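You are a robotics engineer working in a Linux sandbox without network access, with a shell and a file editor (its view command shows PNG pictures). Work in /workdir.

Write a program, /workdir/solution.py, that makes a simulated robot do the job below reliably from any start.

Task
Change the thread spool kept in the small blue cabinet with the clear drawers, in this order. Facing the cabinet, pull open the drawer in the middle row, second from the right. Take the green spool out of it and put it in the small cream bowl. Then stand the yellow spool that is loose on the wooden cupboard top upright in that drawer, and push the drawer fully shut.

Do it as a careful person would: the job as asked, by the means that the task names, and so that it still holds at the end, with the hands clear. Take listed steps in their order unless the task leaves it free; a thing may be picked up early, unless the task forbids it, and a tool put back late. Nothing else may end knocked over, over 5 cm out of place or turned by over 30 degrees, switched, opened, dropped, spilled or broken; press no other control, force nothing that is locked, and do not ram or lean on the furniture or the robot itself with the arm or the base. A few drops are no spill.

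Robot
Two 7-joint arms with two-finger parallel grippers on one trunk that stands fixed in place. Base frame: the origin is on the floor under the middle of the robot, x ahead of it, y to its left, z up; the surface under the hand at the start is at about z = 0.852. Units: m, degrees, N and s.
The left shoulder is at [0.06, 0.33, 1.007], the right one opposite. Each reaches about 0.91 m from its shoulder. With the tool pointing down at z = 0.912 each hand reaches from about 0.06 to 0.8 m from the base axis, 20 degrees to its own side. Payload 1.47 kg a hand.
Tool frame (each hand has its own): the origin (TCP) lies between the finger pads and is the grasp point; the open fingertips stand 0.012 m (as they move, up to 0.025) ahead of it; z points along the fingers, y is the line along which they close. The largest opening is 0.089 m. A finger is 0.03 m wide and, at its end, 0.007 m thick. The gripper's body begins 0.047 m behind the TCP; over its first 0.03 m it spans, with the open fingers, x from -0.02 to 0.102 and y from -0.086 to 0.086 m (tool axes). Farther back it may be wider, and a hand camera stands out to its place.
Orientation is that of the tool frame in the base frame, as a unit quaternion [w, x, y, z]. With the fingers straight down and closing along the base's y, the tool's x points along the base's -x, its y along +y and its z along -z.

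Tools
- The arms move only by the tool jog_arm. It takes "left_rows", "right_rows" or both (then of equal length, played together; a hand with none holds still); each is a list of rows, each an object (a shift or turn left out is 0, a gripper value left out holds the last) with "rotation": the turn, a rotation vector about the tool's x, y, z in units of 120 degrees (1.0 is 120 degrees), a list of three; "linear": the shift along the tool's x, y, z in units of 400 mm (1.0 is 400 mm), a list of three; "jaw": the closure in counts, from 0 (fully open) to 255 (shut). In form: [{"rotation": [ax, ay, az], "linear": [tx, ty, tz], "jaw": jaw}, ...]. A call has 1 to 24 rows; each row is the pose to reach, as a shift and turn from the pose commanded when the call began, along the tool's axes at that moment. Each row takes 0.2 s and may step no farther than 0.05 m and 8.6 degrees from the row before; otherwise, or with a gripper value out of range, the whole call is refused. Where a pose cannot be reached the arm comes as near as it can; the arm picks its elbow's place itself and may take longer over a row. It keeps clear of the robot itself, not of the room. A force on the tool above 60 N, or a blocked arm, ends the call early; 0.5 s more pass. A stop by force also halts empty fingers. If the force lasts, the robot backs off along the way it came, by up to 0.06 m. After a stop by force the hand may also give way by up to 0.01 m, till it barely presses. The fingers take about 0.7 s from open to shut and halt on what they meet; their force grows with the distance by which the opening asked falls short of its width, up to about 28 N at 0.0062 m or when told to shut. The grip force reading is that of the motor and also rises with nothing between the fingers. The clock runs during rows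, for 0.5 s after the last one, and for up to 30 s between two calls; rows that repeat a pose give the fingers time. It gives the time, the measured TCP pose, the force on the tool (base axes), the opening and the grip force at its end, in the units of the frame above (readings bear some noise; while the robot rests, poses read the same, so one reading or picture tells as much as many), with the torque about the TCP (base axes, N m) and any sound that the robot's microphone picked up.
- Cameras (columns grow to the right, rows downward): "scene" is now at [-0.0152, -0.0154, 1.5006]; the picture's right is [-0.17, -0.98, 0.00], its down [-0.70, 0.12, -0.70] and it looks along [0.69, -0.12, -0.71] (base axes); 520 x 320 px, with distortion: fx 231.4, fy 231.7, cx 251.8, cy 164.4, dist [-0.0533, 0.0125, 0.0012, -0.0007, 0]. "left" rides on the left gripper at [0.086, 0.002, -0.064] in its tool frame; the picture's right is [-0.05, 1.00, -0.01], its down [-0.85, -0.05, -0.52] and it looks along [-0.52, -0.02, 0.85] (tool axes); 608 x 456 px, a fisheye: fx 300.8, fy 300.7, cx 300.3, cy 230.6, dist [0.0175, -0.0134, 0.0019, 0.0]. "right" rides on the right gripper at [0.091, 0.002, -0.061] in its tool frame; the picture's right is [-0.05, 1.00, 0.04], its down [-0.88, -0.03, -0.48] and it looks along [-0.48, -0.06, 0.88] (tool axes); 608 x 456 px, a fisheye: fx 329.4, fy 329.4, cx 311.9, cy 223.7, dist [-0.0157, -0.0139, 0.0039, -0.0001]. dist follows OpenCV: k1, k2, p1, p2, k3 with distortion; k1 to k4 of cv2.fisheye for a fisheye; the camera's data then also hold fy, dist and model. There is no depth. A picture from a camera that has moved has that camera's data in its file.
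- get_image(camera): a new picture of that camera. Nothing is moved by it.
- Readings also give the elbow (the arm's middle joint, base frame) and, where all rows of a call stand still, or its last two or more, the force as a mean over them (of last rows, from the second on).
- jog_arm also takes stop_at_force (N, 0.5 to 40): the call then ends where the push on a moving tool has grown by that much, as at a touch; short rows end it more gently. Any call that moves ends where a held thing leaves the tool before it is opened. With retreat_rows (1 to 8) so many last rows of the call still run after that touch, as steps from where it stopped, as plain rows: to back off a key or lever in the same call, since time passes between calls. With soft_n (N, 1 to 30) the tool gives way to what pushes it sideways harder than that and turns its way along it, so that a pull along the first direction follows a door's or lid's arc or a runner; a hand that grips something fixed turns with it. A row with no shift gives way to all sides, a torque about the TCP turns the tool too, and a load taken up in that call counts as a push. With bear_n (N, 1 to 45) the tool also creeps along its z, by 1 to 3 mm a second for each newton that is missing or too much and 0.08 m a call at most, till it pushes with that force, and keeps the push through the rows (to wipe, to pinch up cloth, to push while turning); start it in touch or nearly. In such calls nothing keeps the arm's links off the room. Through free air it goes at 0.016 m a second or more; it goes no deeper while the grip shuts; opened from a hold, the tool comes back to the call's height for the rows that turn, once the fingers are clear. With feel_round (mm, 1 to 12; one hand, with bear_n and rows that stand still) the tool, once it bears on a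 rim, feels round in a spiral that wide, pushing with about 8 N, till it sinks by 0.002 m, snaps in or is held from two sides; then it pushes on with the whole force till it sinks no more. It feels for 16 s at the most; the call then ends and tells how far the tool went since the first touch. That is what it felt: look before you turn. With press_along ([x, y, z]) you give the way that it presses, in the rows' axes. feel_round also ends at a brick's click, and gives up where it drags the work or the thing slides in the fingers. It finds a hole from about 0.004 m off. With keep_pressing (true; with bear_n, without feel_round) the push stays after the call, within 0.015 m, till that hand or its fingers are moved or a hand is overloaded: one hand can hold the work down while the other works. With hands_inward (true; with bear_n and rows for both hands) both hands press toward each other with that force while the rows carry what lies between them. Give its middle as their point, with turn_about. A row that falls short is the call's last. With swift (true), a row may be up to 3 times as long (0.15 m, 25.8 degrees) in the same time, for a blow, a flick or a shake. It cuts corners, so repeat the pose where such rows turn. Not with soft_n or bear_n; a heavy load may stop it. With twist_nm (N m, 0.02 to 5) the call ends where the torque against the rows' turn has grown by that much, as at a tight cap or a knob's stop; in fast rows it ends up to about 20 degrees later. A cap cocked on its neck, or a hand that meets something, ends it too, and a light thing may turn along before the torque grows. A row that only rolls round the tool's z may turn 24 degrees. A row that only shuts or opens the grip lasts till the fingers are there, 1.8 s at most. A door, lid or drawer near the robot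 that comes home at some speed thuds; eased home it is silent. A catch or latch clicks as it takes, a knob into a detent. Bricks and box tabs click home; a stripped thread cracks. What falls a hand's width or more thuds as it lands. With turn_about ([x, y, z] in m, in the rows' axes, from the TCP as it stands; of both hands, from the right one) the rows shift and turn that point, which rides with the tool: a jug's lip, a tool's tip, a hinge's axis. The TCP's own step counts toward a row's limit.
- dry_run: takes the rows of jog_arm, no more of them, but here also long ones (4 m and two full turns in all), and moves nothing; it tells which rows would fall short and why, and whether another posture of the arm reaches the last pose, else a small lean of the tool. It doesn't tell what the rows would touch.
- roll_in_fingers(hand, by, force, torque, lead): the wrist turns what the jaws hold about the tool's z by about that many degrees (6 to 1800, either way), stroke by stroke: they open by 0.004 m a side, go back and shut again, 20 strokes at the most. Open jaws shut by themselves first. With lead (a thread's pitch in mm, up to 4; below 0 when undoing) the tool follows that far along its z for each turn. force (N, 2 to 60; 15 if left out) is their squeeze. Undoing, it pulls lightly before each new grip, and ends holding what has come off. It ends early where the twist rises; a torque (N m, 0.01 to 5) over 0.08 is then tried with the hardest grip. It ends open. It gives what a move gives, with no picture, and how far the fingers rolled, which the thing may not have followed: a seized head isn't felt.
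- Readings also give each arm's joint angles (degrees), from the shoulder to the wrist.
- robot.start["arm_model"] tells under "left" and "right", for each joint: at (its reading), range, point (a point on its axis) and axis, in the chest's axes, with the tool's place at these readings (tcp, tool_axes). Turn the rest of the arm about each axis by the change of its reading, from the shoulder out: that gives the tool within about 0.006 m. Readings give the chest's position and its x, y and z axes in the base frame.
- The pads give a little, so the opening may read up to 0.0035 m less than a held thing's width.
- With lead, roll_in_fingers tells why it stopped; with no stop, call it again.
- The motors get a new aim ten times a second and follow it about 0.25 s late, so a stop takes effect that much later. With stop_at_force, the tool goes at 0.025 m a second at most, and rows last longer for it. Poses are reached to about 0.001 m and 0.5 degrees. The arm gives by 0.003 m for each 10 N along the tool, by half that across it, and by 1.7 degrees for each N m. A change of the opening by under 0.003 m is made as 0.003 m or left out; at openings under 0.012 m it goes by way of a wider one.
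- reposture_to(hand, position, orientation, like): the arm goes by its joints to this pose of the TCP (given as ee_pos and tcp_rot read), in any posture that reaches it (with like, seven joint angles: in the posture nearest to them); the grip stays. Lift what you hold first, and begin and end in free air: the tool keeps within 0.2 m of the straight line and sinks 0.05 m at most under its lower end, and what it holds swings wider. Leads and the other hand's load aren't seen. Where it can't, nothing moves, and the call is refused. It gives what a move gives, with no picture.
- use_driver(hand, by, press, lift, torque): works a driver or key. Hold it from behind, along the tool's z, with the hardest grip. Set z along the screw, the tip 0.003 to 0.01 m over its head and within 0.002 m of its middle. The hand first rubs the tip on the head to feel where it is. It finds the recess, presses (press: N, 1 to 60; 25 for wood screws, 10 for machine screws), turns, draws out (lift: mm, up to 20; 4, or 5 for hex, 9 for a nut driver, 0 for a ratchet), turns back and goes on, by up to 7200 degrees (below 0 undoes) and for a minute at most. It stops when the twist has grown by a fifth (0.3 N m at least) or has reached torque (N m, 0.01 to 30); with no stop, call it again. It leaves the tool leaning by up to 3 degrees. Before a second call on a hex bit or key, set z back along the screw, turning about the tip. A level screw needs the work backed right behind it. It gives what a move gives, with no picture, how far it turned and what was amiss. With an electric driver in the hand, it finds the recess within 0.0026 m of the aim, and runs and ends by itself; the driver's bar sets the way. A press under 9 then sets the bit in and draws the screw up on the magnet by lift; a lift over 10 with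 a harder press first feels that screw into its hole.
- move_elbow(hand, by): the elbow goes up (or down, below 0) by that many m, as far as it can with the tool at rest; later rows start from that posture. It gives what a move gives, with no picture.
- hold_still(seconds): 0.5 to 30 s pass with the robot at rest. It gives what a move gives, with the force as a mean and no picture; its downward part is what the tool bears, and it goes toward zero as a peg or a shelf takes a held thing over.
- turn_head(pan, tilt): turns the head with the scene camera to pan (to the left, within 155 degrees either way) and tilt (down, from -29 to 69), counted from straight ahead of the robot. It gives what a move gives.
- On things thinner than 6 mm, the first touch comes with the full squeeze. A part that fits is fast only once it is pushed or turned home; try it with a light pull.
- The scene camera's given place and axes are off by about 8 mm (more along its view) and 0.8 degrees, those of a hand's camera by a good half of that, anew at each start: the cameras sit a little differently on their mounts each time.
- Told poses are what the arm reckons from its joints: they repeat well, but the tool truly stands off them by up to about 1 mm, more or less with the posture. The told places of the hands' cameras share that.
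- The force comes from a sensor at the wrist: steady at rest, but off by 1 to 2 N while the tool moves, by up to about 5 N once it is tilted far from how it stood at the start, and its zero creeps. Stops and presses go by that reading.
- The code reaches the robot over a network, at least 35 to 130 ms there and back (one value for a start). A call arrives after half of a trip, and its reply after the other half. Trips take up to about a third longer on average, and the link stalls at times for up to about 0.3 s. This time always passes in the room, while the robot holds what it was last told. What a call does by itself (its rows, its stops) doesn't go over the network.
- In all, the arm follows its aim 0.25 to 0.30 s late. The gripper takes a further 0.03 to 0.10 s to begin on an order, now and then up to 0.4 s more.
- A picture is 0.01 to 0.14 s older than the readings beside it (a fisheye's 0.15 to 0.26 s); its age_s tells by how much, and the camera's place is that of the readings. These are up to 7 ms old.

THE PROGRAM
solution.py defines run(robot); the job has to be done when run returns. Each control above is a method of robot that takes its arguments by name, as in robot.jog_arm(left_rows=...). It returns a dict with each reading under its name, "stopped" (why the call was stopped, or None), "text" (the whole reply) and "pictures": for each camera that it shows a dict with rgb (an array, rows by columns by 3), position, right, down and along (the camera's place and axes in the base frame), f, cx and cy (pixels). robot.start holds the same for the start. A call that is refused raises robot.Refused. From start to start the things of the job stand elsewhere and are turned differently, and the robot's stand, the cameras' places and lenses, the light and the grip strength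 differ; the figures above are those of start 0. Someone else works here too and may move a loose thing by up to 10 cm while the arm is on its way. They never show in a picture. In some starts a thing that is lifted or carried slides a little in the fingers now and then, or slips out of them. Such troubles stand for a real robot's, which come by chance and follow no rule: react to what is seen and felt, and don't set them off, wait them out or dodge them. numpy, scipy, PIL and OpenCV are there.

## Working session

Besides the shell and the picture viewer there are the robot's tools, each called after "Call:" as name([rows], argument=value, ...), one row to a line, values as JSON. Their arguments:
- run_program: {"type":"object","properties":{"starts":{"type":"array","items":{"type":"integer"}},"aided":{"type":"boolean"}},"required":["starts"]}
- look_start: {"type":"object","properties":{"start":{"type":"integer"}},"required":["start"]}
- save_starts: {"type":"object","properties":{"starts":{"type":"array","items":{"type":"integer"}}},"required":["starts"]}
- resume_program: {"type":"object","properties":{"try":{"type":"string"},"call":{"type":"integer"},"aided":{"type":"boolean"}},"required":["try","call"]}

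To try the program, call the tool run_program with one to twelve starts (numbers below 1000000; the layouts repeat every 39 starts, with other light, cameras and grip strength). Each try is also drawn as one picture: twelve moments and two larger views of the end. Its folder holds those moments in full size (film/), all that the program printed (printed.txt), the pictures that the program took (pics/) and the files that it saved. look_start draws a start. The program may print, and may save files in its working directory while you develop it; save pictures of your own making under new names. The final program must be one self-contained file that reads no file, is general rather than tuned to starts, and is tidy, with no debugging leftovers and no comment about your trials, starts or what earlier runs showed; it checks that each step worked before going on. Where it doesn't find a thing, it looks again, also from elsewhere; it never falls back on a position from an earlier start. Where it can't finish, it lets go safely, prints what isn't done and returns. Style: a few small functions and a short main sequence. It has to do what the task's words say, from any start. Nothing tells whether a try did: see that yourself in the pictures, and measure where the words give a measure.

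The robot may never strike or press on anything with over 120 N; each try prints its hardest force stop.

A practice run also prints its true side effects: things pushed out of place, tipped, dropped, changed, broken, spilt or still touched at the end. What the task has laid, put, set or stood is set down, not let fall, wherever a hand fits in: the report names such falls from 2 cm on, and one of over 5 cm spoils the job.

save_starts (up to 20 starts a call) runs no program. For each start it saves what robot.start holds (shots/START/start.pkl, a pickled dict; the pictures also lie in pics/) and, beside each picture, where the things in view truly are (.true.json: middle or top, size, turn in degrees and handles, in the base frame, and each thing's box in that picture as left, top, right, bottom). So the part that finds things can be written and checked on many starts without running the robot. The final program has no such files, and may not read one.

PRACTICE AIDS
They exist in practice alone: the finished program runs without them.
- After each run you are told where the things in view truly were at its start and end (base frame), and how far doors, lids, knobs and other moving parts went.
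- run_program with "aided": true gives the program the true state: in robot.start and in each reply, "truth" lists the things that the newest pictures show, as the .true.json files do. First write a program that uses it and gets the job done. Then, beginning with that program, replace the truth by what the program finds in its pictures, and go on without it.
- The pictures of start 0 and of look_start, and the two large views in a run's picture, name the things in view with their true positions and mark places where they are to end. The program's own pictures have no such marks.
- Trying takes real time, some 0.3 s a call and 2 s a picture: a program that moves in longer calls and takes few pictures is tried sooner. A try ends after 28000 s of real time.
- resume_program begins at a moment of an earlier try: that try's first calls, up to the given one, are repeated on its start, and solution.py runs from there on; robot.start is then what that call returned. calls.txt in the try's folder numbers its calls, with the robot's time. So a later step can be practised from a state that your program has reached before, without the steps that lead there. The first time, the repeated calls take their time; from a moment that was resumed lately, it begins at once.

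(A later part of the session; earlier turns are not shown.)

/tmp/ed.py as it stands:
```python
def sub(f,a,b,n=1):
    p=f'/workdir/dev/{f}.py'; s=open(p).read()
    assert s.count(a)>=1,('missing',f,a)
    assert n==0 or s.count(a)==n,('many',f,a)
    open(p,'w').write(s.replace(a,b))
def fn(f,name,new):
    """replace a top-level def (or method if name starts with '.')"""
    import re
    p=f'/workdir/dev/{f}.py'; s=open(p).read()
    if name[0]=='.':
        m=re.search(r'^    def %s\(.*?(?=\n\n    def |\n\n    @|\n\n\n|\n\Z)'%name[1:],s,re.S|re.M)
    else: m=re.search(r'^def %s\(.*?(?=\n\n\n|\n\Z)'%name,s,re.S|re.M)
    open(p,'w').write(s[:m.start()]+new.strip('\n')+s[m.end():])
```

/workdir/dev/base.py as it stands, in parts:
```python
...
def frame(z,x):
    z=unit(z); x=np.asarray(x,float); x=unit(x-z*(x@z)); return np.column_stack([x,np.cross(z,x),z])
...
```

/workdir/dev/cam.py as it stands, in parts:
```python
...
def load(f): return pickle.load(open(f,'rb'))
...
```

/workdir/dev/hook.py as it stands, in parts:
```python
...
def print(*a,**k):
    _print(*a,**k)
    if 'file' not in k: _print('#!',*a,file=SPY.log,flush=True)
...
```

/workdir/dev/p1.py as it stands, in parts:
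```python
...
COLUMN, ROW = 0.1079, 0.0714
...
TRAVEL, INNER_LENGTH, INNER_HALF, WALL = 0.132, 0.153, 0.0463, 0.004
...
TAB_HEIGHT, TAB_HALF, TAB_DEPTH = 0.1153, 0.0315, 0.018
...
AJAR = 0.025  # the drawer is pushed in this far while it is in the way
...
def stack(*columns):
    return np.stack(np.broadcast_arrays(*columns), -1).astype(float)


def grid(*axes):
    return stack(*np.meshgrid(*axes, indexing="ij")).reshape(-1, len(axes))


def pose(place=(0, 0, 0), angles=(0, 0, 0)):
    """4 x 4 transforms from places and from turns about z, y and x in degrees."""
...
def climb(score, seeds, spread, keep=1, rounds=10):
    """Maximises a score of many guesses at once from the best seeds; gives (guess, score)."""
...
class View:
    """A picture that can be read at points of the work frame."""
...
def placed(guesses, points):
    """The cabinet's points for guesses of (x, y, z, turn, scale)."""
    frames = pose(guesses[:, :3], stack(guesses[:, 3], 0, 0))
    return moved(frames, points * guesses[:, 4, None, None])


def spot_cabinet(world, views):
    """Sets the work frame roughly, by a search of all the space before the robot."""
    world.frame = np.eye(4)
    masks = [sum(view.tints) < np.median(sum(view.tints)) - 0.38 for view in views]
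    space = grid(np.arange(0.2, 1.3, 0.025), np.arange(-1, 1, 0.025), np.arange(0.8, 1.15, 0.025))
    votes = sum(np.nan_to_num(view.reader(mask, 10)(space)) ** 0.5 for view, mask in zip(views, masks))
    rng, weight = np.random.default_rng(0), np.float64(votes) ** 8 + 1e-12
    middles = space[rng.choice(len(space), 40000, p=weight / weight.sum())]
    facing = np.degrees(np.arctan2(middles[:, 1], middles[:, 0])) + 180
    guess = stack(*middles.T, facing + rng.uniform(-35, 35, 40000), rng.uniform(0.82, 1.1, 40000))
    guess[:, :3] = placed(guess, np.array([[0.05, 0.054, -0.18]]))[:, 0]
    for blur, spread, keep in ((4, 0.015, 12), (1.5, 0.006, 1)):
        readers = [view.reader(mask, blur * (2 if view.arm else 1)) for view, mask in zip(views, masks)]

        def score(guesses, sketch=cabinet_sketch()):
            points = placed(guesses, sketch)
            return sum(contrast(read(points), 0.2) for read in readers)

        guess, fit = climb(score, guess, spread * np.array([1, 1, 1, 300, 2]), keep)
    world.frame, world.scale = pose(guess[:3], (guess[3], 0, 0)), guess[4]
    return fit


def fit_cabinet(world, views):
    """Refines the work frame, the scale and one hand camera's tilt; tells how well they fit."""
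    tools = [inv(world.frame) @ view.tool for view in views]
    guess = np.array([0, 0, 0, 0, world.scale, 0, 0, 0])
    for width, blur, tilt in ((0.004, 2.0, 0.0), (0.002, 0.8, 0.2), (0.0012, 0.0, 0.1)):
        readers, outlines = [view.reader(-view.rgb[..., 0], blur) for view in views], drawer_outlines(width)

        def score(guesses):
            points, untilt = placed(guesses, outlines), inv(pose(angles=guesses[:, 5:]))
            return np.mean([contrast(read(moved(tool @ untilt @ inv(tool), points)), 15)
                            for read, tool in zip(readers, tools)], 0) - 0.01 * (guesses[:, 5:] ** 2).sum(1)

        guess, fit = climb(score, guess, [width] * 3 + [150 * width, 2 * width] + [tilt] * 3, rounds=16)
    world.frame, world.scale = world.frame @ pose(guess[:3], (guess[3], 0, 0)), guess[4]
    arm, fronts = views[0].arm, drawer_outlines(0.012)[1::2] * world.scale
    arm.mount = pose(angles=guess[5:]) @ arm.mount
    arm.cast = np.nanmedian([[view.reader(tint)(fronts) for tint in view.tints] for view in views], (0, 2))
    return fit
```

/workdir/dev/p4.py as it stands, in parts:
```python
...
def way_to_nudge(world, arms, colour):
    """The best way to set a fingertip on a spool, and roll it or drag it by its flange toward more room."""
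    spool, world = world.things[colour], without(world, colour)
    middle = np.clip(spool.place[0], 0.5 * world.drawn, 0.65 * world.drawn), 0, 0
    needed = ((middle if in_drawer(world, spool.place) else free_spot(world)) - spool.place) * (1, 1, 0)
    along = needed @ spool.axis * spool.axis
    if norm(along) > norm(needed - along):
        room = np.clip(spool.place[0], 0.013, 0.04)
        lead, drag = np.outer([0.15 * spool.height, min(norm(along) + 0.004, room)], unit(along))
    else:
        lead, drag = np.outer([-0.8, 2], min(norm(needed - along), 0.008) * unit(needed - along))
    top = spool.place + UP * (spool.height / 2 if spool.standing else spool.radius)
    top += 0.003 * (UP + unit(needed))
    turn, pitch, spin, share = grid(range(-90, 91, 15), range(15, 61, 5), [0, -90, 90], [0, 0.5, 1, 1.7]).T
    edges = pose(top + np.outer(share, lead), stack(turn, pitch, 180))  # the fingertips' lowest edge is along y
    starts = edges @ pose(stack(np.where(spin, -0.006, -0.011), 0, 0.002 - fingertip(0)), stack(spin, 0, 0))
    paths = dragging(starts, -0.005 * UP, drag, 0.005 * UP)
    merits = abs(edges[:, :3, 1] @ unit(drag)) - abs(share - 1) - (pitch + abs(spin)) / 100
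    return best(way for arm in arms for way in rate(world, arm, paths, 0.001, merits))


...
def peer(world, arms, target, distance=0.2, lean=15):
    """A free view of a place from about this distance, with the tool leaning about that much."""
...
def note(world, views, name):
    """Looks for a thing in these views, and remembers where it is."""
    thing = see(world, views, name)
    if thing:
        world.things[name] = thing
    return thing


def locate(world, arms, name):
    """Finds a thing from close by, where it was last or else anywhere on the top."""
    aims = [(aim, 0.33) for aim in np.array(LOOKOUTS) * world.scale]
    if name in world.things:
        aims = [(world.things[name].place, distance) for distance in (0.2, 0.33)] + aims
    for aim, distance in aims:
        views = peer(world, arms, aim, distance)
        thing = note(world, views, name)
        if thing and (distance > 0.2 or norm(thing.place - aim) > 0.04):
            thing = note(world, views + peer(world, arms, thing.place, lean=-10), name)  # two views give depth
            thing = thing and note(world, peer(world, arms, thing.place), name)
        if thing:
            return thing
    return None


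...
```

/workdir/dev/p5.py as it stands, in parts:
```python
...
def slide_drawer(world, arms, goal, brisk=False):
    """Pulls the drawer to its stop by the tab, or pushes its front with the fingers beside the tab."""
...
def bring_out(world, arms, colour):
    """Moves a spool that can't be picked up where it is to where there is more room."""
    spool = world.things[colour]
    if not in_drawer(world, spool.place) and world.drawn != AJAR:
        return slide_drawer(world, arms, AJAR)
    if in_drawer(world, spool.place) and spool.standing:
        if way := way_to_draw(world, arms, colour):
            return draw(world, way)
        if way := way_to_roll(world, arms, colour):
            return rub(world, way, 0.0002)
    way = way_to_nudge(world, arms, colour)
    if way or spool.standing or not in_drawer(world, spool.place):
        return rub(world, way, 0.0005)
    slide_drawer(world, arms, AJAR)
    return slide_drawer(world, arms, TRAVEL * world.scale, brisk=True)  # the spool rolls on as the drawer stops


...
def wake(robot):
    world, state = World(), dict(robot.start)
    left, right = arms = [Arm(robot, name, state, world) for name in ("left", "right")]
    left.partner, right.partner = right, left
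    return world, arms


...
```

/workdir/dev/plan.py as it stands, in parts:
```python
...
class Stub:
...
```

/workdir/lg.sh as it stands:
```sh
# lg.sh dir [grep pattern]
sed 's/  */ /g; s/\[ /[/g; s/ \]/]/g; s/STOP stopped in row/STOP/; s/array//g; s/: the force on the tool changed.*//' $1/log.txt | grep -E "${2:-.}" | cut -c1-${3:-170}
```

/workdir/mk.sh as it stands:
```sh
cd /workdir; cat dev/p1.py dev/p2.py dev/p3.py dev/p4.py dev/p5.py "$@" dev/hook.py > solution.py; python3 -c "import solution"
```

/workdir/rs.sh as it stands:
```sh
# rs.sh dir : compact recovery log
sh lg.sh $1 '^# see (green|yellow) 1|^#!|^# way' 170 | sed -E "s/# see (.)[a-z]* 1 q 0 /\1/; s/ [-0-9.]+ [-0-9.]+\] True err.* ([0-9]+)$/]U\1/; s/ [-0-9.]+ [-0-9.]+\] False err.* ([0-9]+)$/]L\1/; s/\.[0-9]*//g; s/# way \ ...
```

Call:
run_program(starts=[104,107,86,44,69,97], aided=true)

```text
start 104: the program ran to its end; ended at 474 s after 256 calls; force stops 0; side effects: none; picture: runs/049_start104/film.png
truly, at the start (base frame, m): middle third trimmings cabinet drawer middle [0.737, 0.227, 0.97], slid to 0.0 (shut 0.0, open 0.135); thread spool middle [0.682, 0.253, 0.979], turned 110.0 degrees; small bowl middle [0.677, -0.146, 0.892], turned -76.0 degrees; thread spool middle [0.448, -0.305, 0.894], turned -85.0 degrees; middle third trimmings cabinet drawer inside top [0.739, 0.227, 0.954], turned -87.0 degrees; dial middle [0.575, -0.342, 0.92], turned to 0.0 degrees (shut 0.0, open 355.0); button middle [0.692, 0.312, 1.029], turned 143.0 degrees; button middle [0.715, 0.203, 1.029], turned -41.0 degrees; button middle [0.726, 0.147, 1.029], turned -25.0 degrees; drying timer middle [0.575, -0.342, 0.887], turned -87.0 degrees; button middle [0.737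, 0.093, 1.029], turned -114.0 degrees; top third trimmings cabinet drawer middle [0.737, 0.227, 1.042], slid to 0.0 (shut 0.0, open 0.135); top right trimmings cabinet drawer middle [0.742, 0.117, 1.042], slid to 0.0 (shut 0.0, open 0.135); water bottle cap middle [0.725, -0.324, 1.076], turned -87.0 degrees; button middle [0.734, 0.304, 1.029], turned -30.0 degrees; top second trimmings cabinet drawer middle [0.732, 0.337, 1.042], slid to 0.0 (shut 0.0, open 0.135)
truly, at the end (base frame, m): middle third trimmings cabinet drawer middle [0.737, 0.227, 0.97], slid to -0.0 (shut 0.0, open 0.135); thread spool middle [0.672, -0.147, 0.901], turned 144.0 degrees; small bowl middle [0.676, -0.146, 0.892], turned -76.0 degrees; thread spool middle [0.709, 0.224, 0.979], turned -10.0 degrees; middle third trimmings cabinet drawer inside top [0.739, 0.227, 0.954], turned -87.0 degrees; dial middle [0.575, -0.342, 0.92], turned to 0.0 degrees (shut 0.0, open 355.0); button middle [0.692, 0.312, 1.029], turned 143.0 degrees; button middle [0.674, 0.457, 1.029], turned -87.0 degrees; water bottle cap middle [0.725, -0.324, 1.076], turned -87.0 degrees; drying timer middle [0.575, -0.342, 0.887], turned -87.0 degrees
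truly, parts that move: middle third trimmings cabinet drawer slides from 0 (shut) to 135 (open) mm: 0 at the start, 0 to 134.7 on the way, -0 at the end; dial turns from 0 (shut) to 355 (open) degrees: 0 at the start, 0 to 0 on the way, 0 at the end; top third trimmings cabinet drawer slides from 0 (shut) to 135 (open) mm: 0 at the start, 0 to 0 on the way, 0 at the end; top right trimmings cabinet drawer slides from 0 (shut) to 135 (open) mm: 0 at the start, 0 to 0 on the way, 0 at the end; top second trimmings cabinet drawer slides from 0 (shut) to 135 (open) mm: 0 at the start, 0 to 0 on the way, 0 at the end; top left trimmings cabinet drawer slides from 0 (shut) to 135 (open) mm: 0 at the start, 0 to 0 on the way, 0 at the end; middle right trimmings cabinet drawer slides from 0 (shut) to 135 (open) mm: 0 at the start, 0 to 0 on the way, 0 at the end; spotlight switch rocker turns from -7 (shut) to 7 (open) degrees: 7 at the start, 7 to 7 on the way, 7 at the end
Trying again: the yellow spool did not come along
The spool is changed and the drawer is shut.
cpu 50 calls 256

start 107: the program ran to its end; ended at 386 s after 223 calls; force stops 0; side effects: none; picture: runs/049_start107/film.png
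truly, at the start (base frame, m): middle third trimmings cabinet drawer middle [0.771, -0.313, 0.831], slid to 0.0 (shut 0.0, open 0.117); thread spool middle [0.747, -0.257, 0.838], turned -70.0 degrees; small bowl middle [0.675, -0.048, 0.765], turned -77.0 degrees; thread spool middle [0.603, -0.415, 0.764], turned 54.0 degrees; water bottle cap middle [0.436, -0.656, 0.913], turned -130.0 degrees; button middle [0.684, -0.365, 0.883], turned -131.0 degrees; top right trimmings cabinet drawer middle [0.709, -0.386, 0.895], slid to 0.0 (shut 0.0, open 0.117); dial middle [0.522, -0.352, 0.788], turned to 0.0 degrees (shut 0.0, open 355.0); water bottle middle [0.436, -0.656, 0.83], turned -130.0 degrees; drying timer middle [0.522, -0.352, 0.76], turned -130.0 degrees; button middle [0.685, -0.387, 0.819], turned -98.0 degrees; middle right trimmings cabinet drawer middle [0.709, -0.386, 0.831], slid to 0.0 (shut 0.0, open 0.117); button middle [0.725, -0.299, 0.883], turned 63.0 degrees; top third trimmings cabinet drawer middle [0.771, -0.313, 0.895], slid to 0.0 (shut 0.0, open 0.117); bottom right trimmings cabinet drawer middle [0.709, -0.386, 0.768], slid to 0.0 (shut 0.0, open 0.117); button middle [0.683, -0.34, 0.756], turned -70.0 degrees
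truly, at the end (base frame, m): middle third trimmings cabinet drawer middle [0.771, -0.313, 0.831], slid to -0.0 (shut 0.0, open 0.117); thread spool middle [0.675, -0.048, 0.771], turned 55.0 degrees; small bowl middle [0.676, -0.048, 0.765], turned -77.0 degrees; thread spool middle [0.751, -0.299, 0.838], turned -78.0 degrees; middle third trimmings cabinet drawer inside top [0.773, -0.314, 0.818], turned -130.0 degrees
truly, parts that move: middle third trimmings cabinet drawer slides from 0 (shut) to 117 (open) mm: 0 at the start, 0 to 117.4 on the way, -0 at the end; top right trimmings cabinet drawer slides from 0 (shut) to 117 (open) mm: 0 at the start, 0 to 0 on the way, 0 at the end; dial turns from 0 (shut) to 355 (open) degrees: 0 at the start, 0 to 0 on the way, 0 at the end; middle right trimmings cabinet drawer slides from 0 (shut) to 117 (open) mm: 0 at the start, 0 to 0 on the way, 0 at the end; top third trimmings cabinet drawer slides from 0 (shut) to 117 (open) mm: 0 at the start, 0 to 0 on the way, 0 at the end; bottom right trimmings cabinet drawer slides from 0 (shut) to 117 (open) mm: 0 at the start, 0 to 0 on the way, 0 at the end; top second trimmings cabinet drawer slides from 0 (shut) to 117 (open) mm: 0 at the start, 0 to 0 on the way, 0 at the end; spotlight switch rocker turns from -7 (shut) to 7 (open) degrees: 7 at the start, 7 to 7 on the way, 7 at the end
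The spool is changed and the drawer is shut.
cpu 33 calls 223

start 86: the program ran to its end; ended at 1541 s after 953 calls; force stops 0; side effects: minis drawer8 was changed; picture: runs/049_start86/film.png
truly, at the start (base frame, m): middle third trimmings cabinet drawer middle [0.571, 0.601, 0.924], slid to 0.0258 (shut 0.0, open 0.129); thread spool middle [0.541, 0.56, 0.93], turned 146.0 degrees; small bowl middle [0.473, 0.484, 0.851], turned 171.0 degrees; thread spool middle [0.796, 0.517, 0.849], turned 175.0 degrees; button middle [0.471, 0.668, 0.981], turned -45.0 degrees
truly, at the end (base frame, m): middle third trimmings cabinet drawer middle [0.571, 0.601, 0.924], slid to 0.0258 (shut 0.0, open 0.129); thread spool middle [0.541, 0.56, 0.93], turned 146.0 degrees; small bowl middle [0.473, 0.484, 0.851], turned 171.0 degrees; thread spool middle [0.796, 0.517, 0.849], turned 175.0 degrees; button middle [0.555, 0.423, 0.911], turned -43.0 degrees; middle right trimmings cabinet drawer middle [0.571, 0.453, 0.924], slid to 0.1293 (shut 0.0, open 0.129)
truly, parts that move: middle third trimmings cabinet drawer slides from 0 (shut) to 129 (open) mm: 25.8 at the start, 25.8 to 25.8 on the way, 25.8 at the end; dial turns from 0 (shut) to 355 (open) degrees: 0 at the start, 0 to 0 on the way, 0 at the end; top right trimmings cabinet drawer slides from 0 (shut) to 129 (open) mm: 0 at the start, 0 to 0 on the way, 0 at the end; middle right trimmings cabinet drawer slides from 0 (shut) to 129 (open) mm: 0 at the start, 0 to 129.3 on the way, 129.3 at the end; bottom right trimmings cabinet drawer slides from 0 (shut) to 129 (open) mm: 0 at the start, 0 to 0 on the way, 0 at the end; top third trimmings cabinet drawer slides from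 0 (shut) to 129 (open) mm: 0 at the start, 0 to 0 on the way, 0 at the end; top second trimmings cabinet drawer slides from 0 (shut) to 129 (open) mm: 0 at the start, 0 to 0 on the way, 0 at the end; middle second trimmings cabinet drawer slides from 0 (shut) to 129 (open) mm: 0 at the start, 0 to 0 on the way, 0 at the end
Trying again: the green spool is not to be seen
Trying again: the green spool is not to be seen
Trying again: the green spool is not to be seen
Trying again: the green spool is not to be seen
Trying again: the green spool is not to be seen
Trying again: the green spool is not to be seen
Trying again: the green spool is not to be seen
Trying again: the green spool is not to be seen
Trying again: the green spool is not to be seen
Trying again: the green spool is not to be seen
Trying again: the green spool is not to be seen
Trying again: the green spool is not to be seen
Trying again: the green spool is not to be seen
Trying again: the green spool is not to be seen
Trying again: the green spool is not to be seen
Trying again: the green spool is not to be seen
Trying again: the green spool is not to be seen
Trying again: the green spool is not to be seen
Trying again: the green spool is not to be seen
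Trying again: the green spool is not to be seen
Trying again: the green spool is not to be seen
Trying again: the green spool is not to be seen
Trying again: the green spool is not to be seen
Trying again: the green spool is not to be seen
Trying again: the green spool is not to be seen
Trying again: the green spool is not to be seen
Trying again: the green spool is not to be seen
Trying again: the green spool is not to be seen
Trying again: the green spool is not to be seen
Trying again: the green spool is not to be seen
Not done: put the green spool in the bowl; stand the yellow spool in the drawer; shut the drawer
cpu 150 calls 953

start 44: the program ran to its end; ended at 288 s after 169 calls; force stops 0; side effects: none; picture: runs/049_start44/film.png
truly, at the start (base frame, m): middle third trimmings cabinet drawer middle [0.655, 0.179, 0.858], slid to -0.0 (shut 0.0, open 0.12); small bowl middle [0.54, -0.052, 0.79], turned 89.0 degrees; thread spool middle [0.548, -0.296, 0.789], turned 68.0 degrees; dial middle [0.516, -0.203, 0.814], turned to 0.0 degrees (shut 0.0, open 355.0); drying timer middle [0.516, -0.203, 0.785], turned -86.0 degrees; water bottle cap middle [0.659, -0.311, 0.941], turned -86.0 degrees; button middle [0.613, 0.07, 0.91], turned -65.0 degrees; water bottle middle [0.659, -0.311, 0.857], turned -86.0 degrees; button middle [0.6, 0.285, 0.91], turned -86.0 degrees; button middle [0.633, 0.157, 0.91], turned -105.0 degrees; top right trimmings cabinet drawer middle [0.662, 0.081, 0.923], slid to 0.0 (shut 0.0, open 0.12); button middle [0.628, 0.068, 0.846], turned -110.0 degrees; button middle [0.64, 0.202, 0.91], turned 12.0 degrees; button middle [0.644, 0.101, 0.91], turned 10.0 degrees; top third trimmings cabinet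 drawer middle [0.655, 0.179, 0.923], slid to 0.0 (shut 0.0, open 0.12); top second trimmings cabinet drawer middle [0.647, 0.277, 0.923], slid to 0.0 (shut 0.0, open 0.12)
truly, at the end (base frame, m): middle third trimmings cabinet drawer middle [0.655, 0.179, 0.858], slid to -0.0 (shut 0.0, open 0.12); thread spool middle [0.536, -0.052, 0.796], turned -62.0 degrees; small bowl middle [0.54, -0.052, 0.79], turned 89.0 degrees; thread spool middle [0.633, 0.176, 0.865], turned 118.0 degrees; button middle [0.592, 0.382, 0.91], turned -86.0 degrees; button middle [0.6, 0.285, 0.91], turned -86.0 degrees
truly, parts that move: middle third trimmings cabinet drawer slides from 0 (shut) to 120 (open) mm: -0 at the start, -0 to 119.9 on the way, -0 at the end; dial turns from 0 (shut) to 355 (open) degrees: 0 at the start, 0 to 0 on the way, 0 at the end; top right trimmings cabinet drawer slides from 0 (shut) to 120 (open) mm: 0 at the start, 0 to 0 on the way, 0 at the end; top third trimmings cabinet drawer slides from 0 (shut) to 120 (open) mm: 0 at the start, 0 to 0 on the way, 0 at the end; top second trimmings cabinet drawer slides from 0 (shut) to 120 (open) mm: 0 at the start, 0 to 0 on the way, 0 at the end; top left trimmings cabinet drawer slides from 0 (shut) to 120 (open) mm: 0 at the start, 0 to 0 on the way, 0 at the end; middle right trimmings cabinet drawer slides from 0 (shut) to 120 (open) mm: 0 at the start, 0 to 0 on the way, 0 at the end; spotlight switch rocker turns from -7 (shut) to 7 (open) degrees: 7 at the start, 7 to 7 on the way, 7 at the end
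The spool is changed and the drawer is shut.
cpu 35 calls 169

start 69: the program ran to its end; ended at 307 s after 177 calls; force stops 0; side effects: none; picture: runs/049_start69/film.png
truly, at the start (base frame, m): middle third trimmings cabinet drawer middle [0.689, 0.178, 0.921], slid to 0.0 (shut 0.0, open 0.128); thread spool middle [0.634, 0.145, 0.929], turned -83.0 degrees; small bowl middle [0.65, -0.07, 0.85], turned -82.0 degrees; thread spool middle [0.443, -0.347, 0.848], turned 136.0 degrees; middle third trimmings cabinet drawer inside top [0.691, 0.178, 0.906], turned -87.0 degrees; button middle [0.633, 0.291, 0.977], turned -87.0 degrees; button middle [0.646, 0.142, 0.977], turned -100.0 degrees; button middle [0.648, 0.103, 0.977], turned -45.0 degrees; button middle [0.681, 0.202, 0.977], turned -48.0 degrees; top third trimmings cabinet drawer middle [0.689, 0.178, 0.99], slid to 0.0 (shut 0.0, open 0.128); button middle [0.675, 0.281, 0.977], turned -47.0 degrees; top second trimmings cabinet drawer middle [0.683, 0.282, 0.99], slid to 0.0 (shut 0.0, open 0.128); button middle [0.661, 0.052, 0.977], turned -92.0 degrees; button middle [0.627, 0.396, 0.977], turned 93.0 degrees; dial middle [0.54, -0.36, 0.874], turned to 0.0 degrees (shut 0.0, open 355.0); water bottle cap middle [0.682, -0.345, 1.021], turned -87.0 degrees
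truly, at the end (base frame, m): middle third trimmings cabinet drawer middle [0.689, 0.178, 0.921], slid to -0.0 (shut 0.0, open 0.128); thread spool middle [0.651, -0.071, 0.856], turned -60.0 degrees; small bowl middle [0.65, -0.07, 0.85], turned -82.0 degrees; thread spool middle [0.668, 0.178, 0.929], turned -180.0 degrees; button middle [0.627, 0.396, 0.977], turned 93.0 degrees; button middle [0.633, 0.291, 0.977], turned -87.0 degrees; water bottle cap middle [0.682, -0.345, 1.021], turned -87.0 degrees; dial middle [0.54, -0.36, 0.874], turned to 0.0 degrees (shut 0.0, open 355.0); top left trimmings cabinet drawer middle [0.677, 0.386, 0.99], slid to 0.0 (shut 0.0, open 0.128)
truly, parts that move: middle third trimmings cabinet drawer slides from 0 (shut) to 128 (open) mm: 0 at the start, 0 to 127.8 on the way, -0 at the end; top third trimmings cabinet drawer slides from 0 (shut) to 128 (open) mm: 0 at the start, 0 to 0 on the way, 0 at the end; top second trimmings cabinet drawer slides from 0 (shut) to 128 (open) mm: 0 at the start, 0 to 0 on the way, 0 at the end; dial turns from 0 (shut) to 355 (open) degrees: 0 at the start, 0 to 0 on the way, 0 at the end; top right trimmings cabinet drawer slides from 0 (shut) to 128 (open) mm: 0 at the start, 0 to 0 on the way, 0 at the end; top left trimmings cabinet drawer slides from 0 (shut) to 128 (open) mm: 0 at the start, 0 to 0 on the way, 0 at the end; middle left trimmings cabinet drawer slides from 0 (shut) to 128 (open) mm: 0 at the start, 0 to 0 on the way, 0 at the end; middle second trimmings cabinet drawer slides from 0 (shut) to 128 (open) mm: 0 at the start, 0 to 0 on the way, 0 at the end
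The spool is changed and the drawer is shut.
cpu 29 calls 177

start 97: the program ran to its end; ended at 294 s after 175 calls; force stops 0; side effects: none; picture: runs/049_start97/film.png
truly, at the start (base frame, m): middle third trimmings cabinet drawer middle [0.653, 0.156, 0.925], slid to 0.0256 (shut 0.0, open 0.13); thread spool middle [0.652, 0.168, 0.932], turned -16.0 degrees; small bowl middle [0.397, 0.122, 0.853], turned -108.0 degrees; thread spool middle [0.592, -0.08, 0.851], turned 47.0 degrees; middle third trimmings cabinet drawer inside top [0.654, 0.156, 0.91], turned -92.0 degrees; button middle [0.634, 0.032, 0.982], turned 108.0 degrees; dial middle [0.488, -0.043, 0.877], turned to 0.0 degrees (shut 0.0, open 355.0); top right trimmings cabinet drawer middle [0.674, 0.049, 0.995], slid to 0.0 (shut 0.0, open 0.13); drying timer middle [0.488, -0.043, 0.846], turned -92.0 degrees; button middle [0.637, 0.04, 0.912], turned -39.0 degrees; middle right trimmings cabinet drawer middle [0.674, 0.049, 0.925], slid to 0.0 (shut 0.0, open 0.13); button middle [0.664, 0.058, 0.912], turned -58.0 degrees; button middle [0.654, 0.138, 0.982], turned -60.0 degrees; button middle [0.615, 0.038, 0.842], turned -85.0 degrees; top third trimmings cabinet drawer middle [0.678, 0.155, 0.995], slid to 0.0 (shut 0.0, open 0.13); water bottle cap middle [0.62, -0.372, 1.028], turned -92.0 degrees
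truly, at the end (base frame, m): middle third trimmings cabinet drawer middle [0.678, 0.155, 0.925], slid to -0.0 (shut 0.0, open 0.13); thread spool middle [0.399, 0.122, 0.858], turned -31.0 degrees; small bowl middle [0.397, 0.122, 0.853], turned -108.0 degrees; thread spool middle [0.652, 0.156, 0.932], turned 72.0 degrees; water bottle cap middle [0.62, -0.372, 1.028], turned -92.0 degrees; button middle [0.633, 0.275, 0.982], turned -92.0 degrees; button middle [0.637, 0.381, 0.982], turned -92.0 degrees; button middle [0.655, 0.296, 0.982], turned -23.0 degrees
truly, parts that move: middle third trimmings cabinet drawer slides from 0 (shut) to 130 (open) mm: 25.6 at the start, -0 to 129.6 on the way, -0 at the end; dial turns from 0 (shut) to 355 (open) degrees: 0 at the start, 0 to 0 on the way, 0 at the end; top right trimmings cabinet drawer slides from 0 (shut) to 130 (open) mm: 0 at the start, 0 to 0 on the way, 0 at the end; middle right trimmings cabinet drawer slides from 0 (shut) to 130 (open) mm: 0 at the start, 0 to 0 on the way, 0 at the end; top third trimmings cabinet drawer slides from 0 (shut) to 130 (open) mm: 0 at the start, 0 to 0 on the way, 0 at the end; spotlight switch rocker turns from -7 (shut) to 7 (open) degrees: 7 at the start, 7 to 7 on the way, 7 at the end; top second trimmings cabinet drawer slides from 0 (shut) to 130 (open) mm: 0 at the start, 0 to 0 on the way, 0 at the end; top left trimmings cabinet drawer slides from 0 (shut) to 130 (open) mm: 0 at the start, 0 to 0 on the way, 0 at the end
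Trying again: the yellow spool did not come along
Trying again: the yellow spool did not come along
The spool is changed and the drawer is shut.
cpu 34 calls 175
```

```bash
cd /workdir && sh lg.sh runs/049_start86 '^# (cab|others|drawer)|SNAP' 100 | head -18 | tr '\n' '|'; echo; sh lg.sh runs/034_start86 '^# (cab|others|drawer)' 100 | head -5 | tr '\n' '|'; grep -h "^# cab" runs/049*/log.txt | cut -c1-16 | tr '\n' '|'; python3 - <<'E'
import pickle,glob,cv2,numpy as np
ims=[cv2.resize(pickle.load(open(glob.glob('/workdir/runs/049_start86/snap%02d*'%n)[0],'rb'))['pic']['rgb'],(400,280)) for n in range(12)]
cv2.imwrite('/tmp/o.png',np.vstack([np.hstack(ims[i:i+4]) for i in (0,4,8)])[...,::-1])
E
```

```text
1 SNAP 0 scene|3 SNAP 1 left|10 SNAP 2 left|12 SNAP 3 right|16 SNAP 4 right|18 SNAP 5 scene|# cab 4.09 0.964 err [-4.8 102.9 4.]|22 SNAP 6 right|25 SNAP 7 right|30 SNAP 8 right|# cab 0.31 0.97 err [2.2 107.4 1.5]|36 SNAP 9 left|39 SNAP 10 left|# cab 0.73 0.978 err [1.5 106.9 1.2]|# others [-46.2 546.5 41.7 235.] [68.8 546.5 41.7 235.] [-44.5 422. 41.7 235.] [154.6 559.5 41.7 235|42 SNAP 11 left|# drawer 0.0 [25.8]|55 SNAP 12 left|
# cab 4.86 0.961 err [-4.7 -1.2 0.4]|# cab 0.6 0.977 err [0.5 1.2 0.1]|# cab 1.05 0.972 err [0.8 0.6 1.4]|# others [-43. 529.8 41.5 235.] [55.5 364.3 34.7 65.]|# drawer 24.0 [25.8]|# cab 6.61 1.017|# cab 0.71 1.016|# cab 1.07 1.013|# cab 5.34 0.875|# cab 0.62 0.888|# cab 0.98 0.877|# cab 6.99 0.9 e|# cab 0.67 0.907|# cab 1.12 0.904|# cab 6.29 0.957|# cab 0.59 0.963|# cab 1.09 0.961|# cab 4.09 0.964|# cab 0.31 0.97 |# cab 0.73 0.978|# cab 5.51 0.969|# cab 0.49 0.983|# cab 1.06 0.974|
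```

View /tmp/o.png

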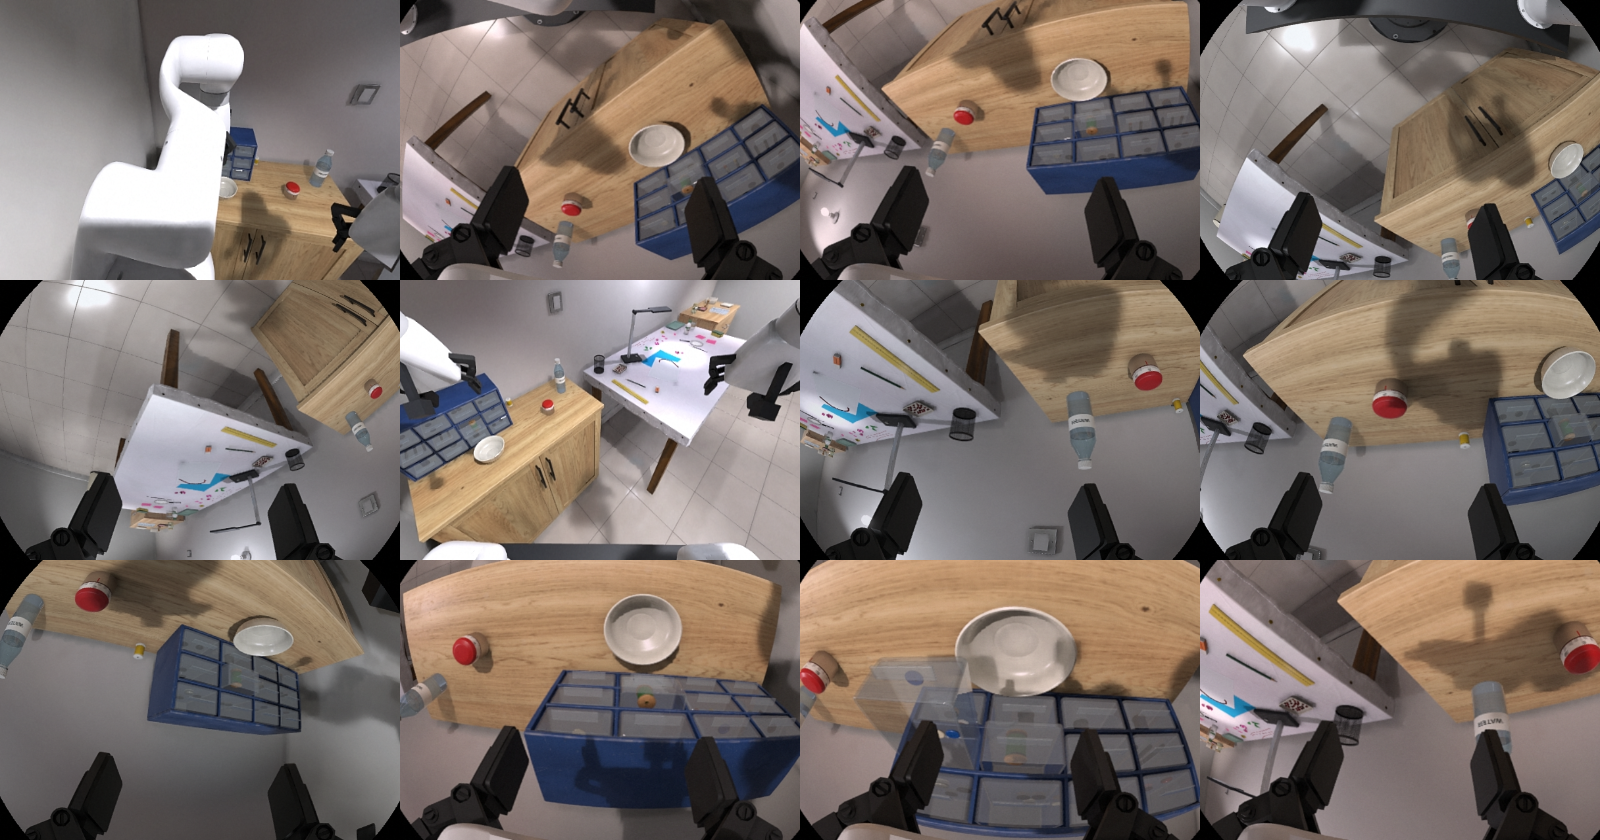

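```bash
cd /workdir && python3 - <<'E'
exec(open('/tmp/ed.py').read())
sub('p1','''def spot_cabinet(world, views):''','''def lookalikes(guess):
    """A guess at the cabinet, and the same shifted by a column or a row of drawers."""
    places = placed(guess[None], grid([0], [0, -COLUMN, COLUMN], [0, -ROW, ROW]))[0]
    return stack(*places.T, *guess[3:])


def spot_cabinet(world, views):''')
sub('p1','''    guess = stack(*middles.T, facing + rng.uniform(-35, 35, 40000), rng.uniform(0.82, 1.1, 40000))
    guess[:, :3] = placed(guess, np.array([[0.05, 0.054, -0.18]]))[:, 0]
    for blur, spread, keep in ((4, 0.015, 12), (1.5, 0.006, 1)):''','''    seeds = stack(*middles.T, facing + rng.uniform(-35, 35, 40000), rng.uniform(0.82, 1.1, 40000))
    seeds[:, :3] = placed(seeds, np.array([[0.05, 0.054, -0.18]]))[:, 0]
    for blur, spread, keep in ((4, 0.015, 12), (4, 0.012, 9), (1.5, 0.006, 3)):''')
sub('p1','''        guess, fit = climb(score, guess, spread * np.array([1, 1, 1, 300, 2]), keep)
''','''        guess, fit = climb(score, seeds, spread * np.array([1, 1, 1, 300, 2]), keep)
        seeds = lookalikes(guess)
''')
sub('p1','''        guess, fit = climb(score, guess, [width] * 3 + [150 * width, 2 * width] + [tilt] * 3, rounds=16)
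''','''        spread = [width] * 3 + [150 * width, 2 * width] + [tilt] * 3
        guess, fit = climb(score, lookalikes(guess) if tilt else guess, spread, rounds=16)
''')
sub('p4','''    edges = pose(top + np.outer(share, lead), stack(turn, pitch, 180))  # the fingertips' lowest edge is along y
''','''    edges = pose(top + np.outer(share, lead), stack(turn, pitch, 180))  # y is along the tips' lowest edge
''')
sub('p4','''            thing = note(world, views + peer(world, arms, thing.place, lean=-10), name)  # two views give depth
''','''            views += peer(world, arms, thing.place, lean=-10)  # two views give the depth
            thing = note(world, views, name)
''')
sub('p5','''    slide_drawer(world, arms, AJAR)
    return slide_drawer(world, arms, TRAVEL * world.scale, brisk=True)  # the spool rolls on as the drawer stops
''','''    slide_drawer(world, arms, AJAR)  # a spool lying at the back rolls forward when a brisk pull ends
    return slide_drawer(world, arms, TRAVEL * world.scale, brisk=True)
''')
E
cat > /tmp/c1.py <<'E'
import os; os.environ['OMP_NUM_THREADS']=os.environ['OPENBLAS_NUM_THREADS']='1'
exec(open('/workdir/dev/plan.py').read())
from multiprocessing import Pool
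cv2.setNumThreads(1)
def load(d,N=11):
    r=Stub(0); r.start=pickle.load(open(d+'/start.pkl','rb')); w,arms=wake(r); V=[]; T=None
    P=[pickle.load(open(glob.glob('%s/snap%02d_*.pkl'%(d,n))[0],'rb')) for n in range(N)]
    if [p['cam'][0] for p in P]!=list('sllrrsrrrll'): return
    for p in P:
        arms[0].state.update(p['st']); a=None if p['cam']=='scene' else arms[p['cam']=='right']
        if a: a.mount=P[5]['arms'][a.name]['mount']
        V.append(View(p['pic'],w,a)); T=next((t for t in p['st'].get('truth') or [] if t['name']=='middle third trimmings cabinet drawer'),T)
    return w,arms,V,T
def one(d):
    try: w,arms,V,t=load(d)
    except Exception as e: return None
    err=lambda: np.int32((np.array([.009*w.scale+t['now'],0,TAB_HEIGHT*w.scale])-(inv(w.frame)@[*t['handles'][0],1])[:3])*1000)
    f=spot_cabinet(w,V[:6]); o=[d[5:],round(f,1),err()]
    w.frame=w.frame@pose((0,COLUMN*w.scale*(-1)**int(d[-1]),0))
    for a in arms[::-1]: f=fit_cabinet(w,[v for v in V if v.arm is a]); o+=[round(f,2),err()]
    return o
if __name__=='__main__':
    D={d.split('start')[1]:d for d in sorted(glob.glob('runs/0*_start*')) if os.path.exists(d+'/snap05_scene.pkl')}
    with Pool() as p: R=[r for r in p.map(one,D.values(),1) if r]
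    print(len(R))
    for r in R:
        if max(abs(r[2]).max()/12,abs(r[4]).max()/5,abs(r[6]).max()/2)>1 or r[1]<4.5 or r[3]<.45 or r[5]<.8: print(*r)
    print(np.percentile([[r[1],r[3],r[5]] for r in R],[0,10,50],axis=0))
E
time python3 /tmp/c1.py
```

```text
48
016_start3 5.0 [-23   0 -12] 0.65 [0 0 0] 0.91 [1 0 0]
017_start13 7.1 [-20   4 -14] 0.1 [ -39 -111  -29] 1.01 [1 1 0]
017_start19 5.9 [-24   3 -23] 0.38 [-7  1 -9] 1.02 [1 0 1]
025_start61 6.2 [-11   5 -17] 0.52 [1 0 0] 1.04 [0 0 0]
028_start63 4.4 [-8  0 -8] 0.57 [0 1 0] 1.15 [0 0 0]
049_start86 4.8 [-1  0  2] 0.44 [-1  0 -1] 1.0 [1 1 0]
[[4.4   0.1   0.82 ]
 [5.37  0.517 0.977]
 [6.3   0.65  1.06 ]]
real	1m45.899s
user	3m20.654s
sys	0m5.075s
```

```bash
cd /workdir && python3 - <<'E'
exec(open('/tmp/ed.py').read())
fn('p5','persist','''
def persist(step, patience=40):
    """Repeats a step until it reports that it is done; setbacks use up the patience sooner."""
    while patience > 0:
        try:
            if step():
                return True
            patience -= 1
        except Setback as setback:
            print(f"Setback: {setback}")
            patience -= 3
    return False
''')
import pickle,glob
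for d in ('017_start13','017_start19','016_start3','025_start61'):
    print(d,[(a['mount'][:3,3]*1000).round() for a in pickle.load(open(f'/workdir/runs/{d}/snap05_scene.pkl','rb'))['arms'].values()])
E
sed -i 's/s\/Trying again\/TA\//s\/Setback\/TA\//' rs.sh; sh mk.sh; rm -rf /tmp/dev_bak4 && cp -r dev /tmp/dev_bak4
```

```text
017_start13 [array([ 2.,  1., -5.]), array([1., 6., 6.])]
017_start19 [array([-2., -3.,  2.]), array([-5., -4.,  1.])]
016_start3 [array([-6.,  0.,  3.]), array([ 3.,  3., -5.])]
025_start61 [array([2., 3., 2.]), array([-5.,  0., 10.])]
```

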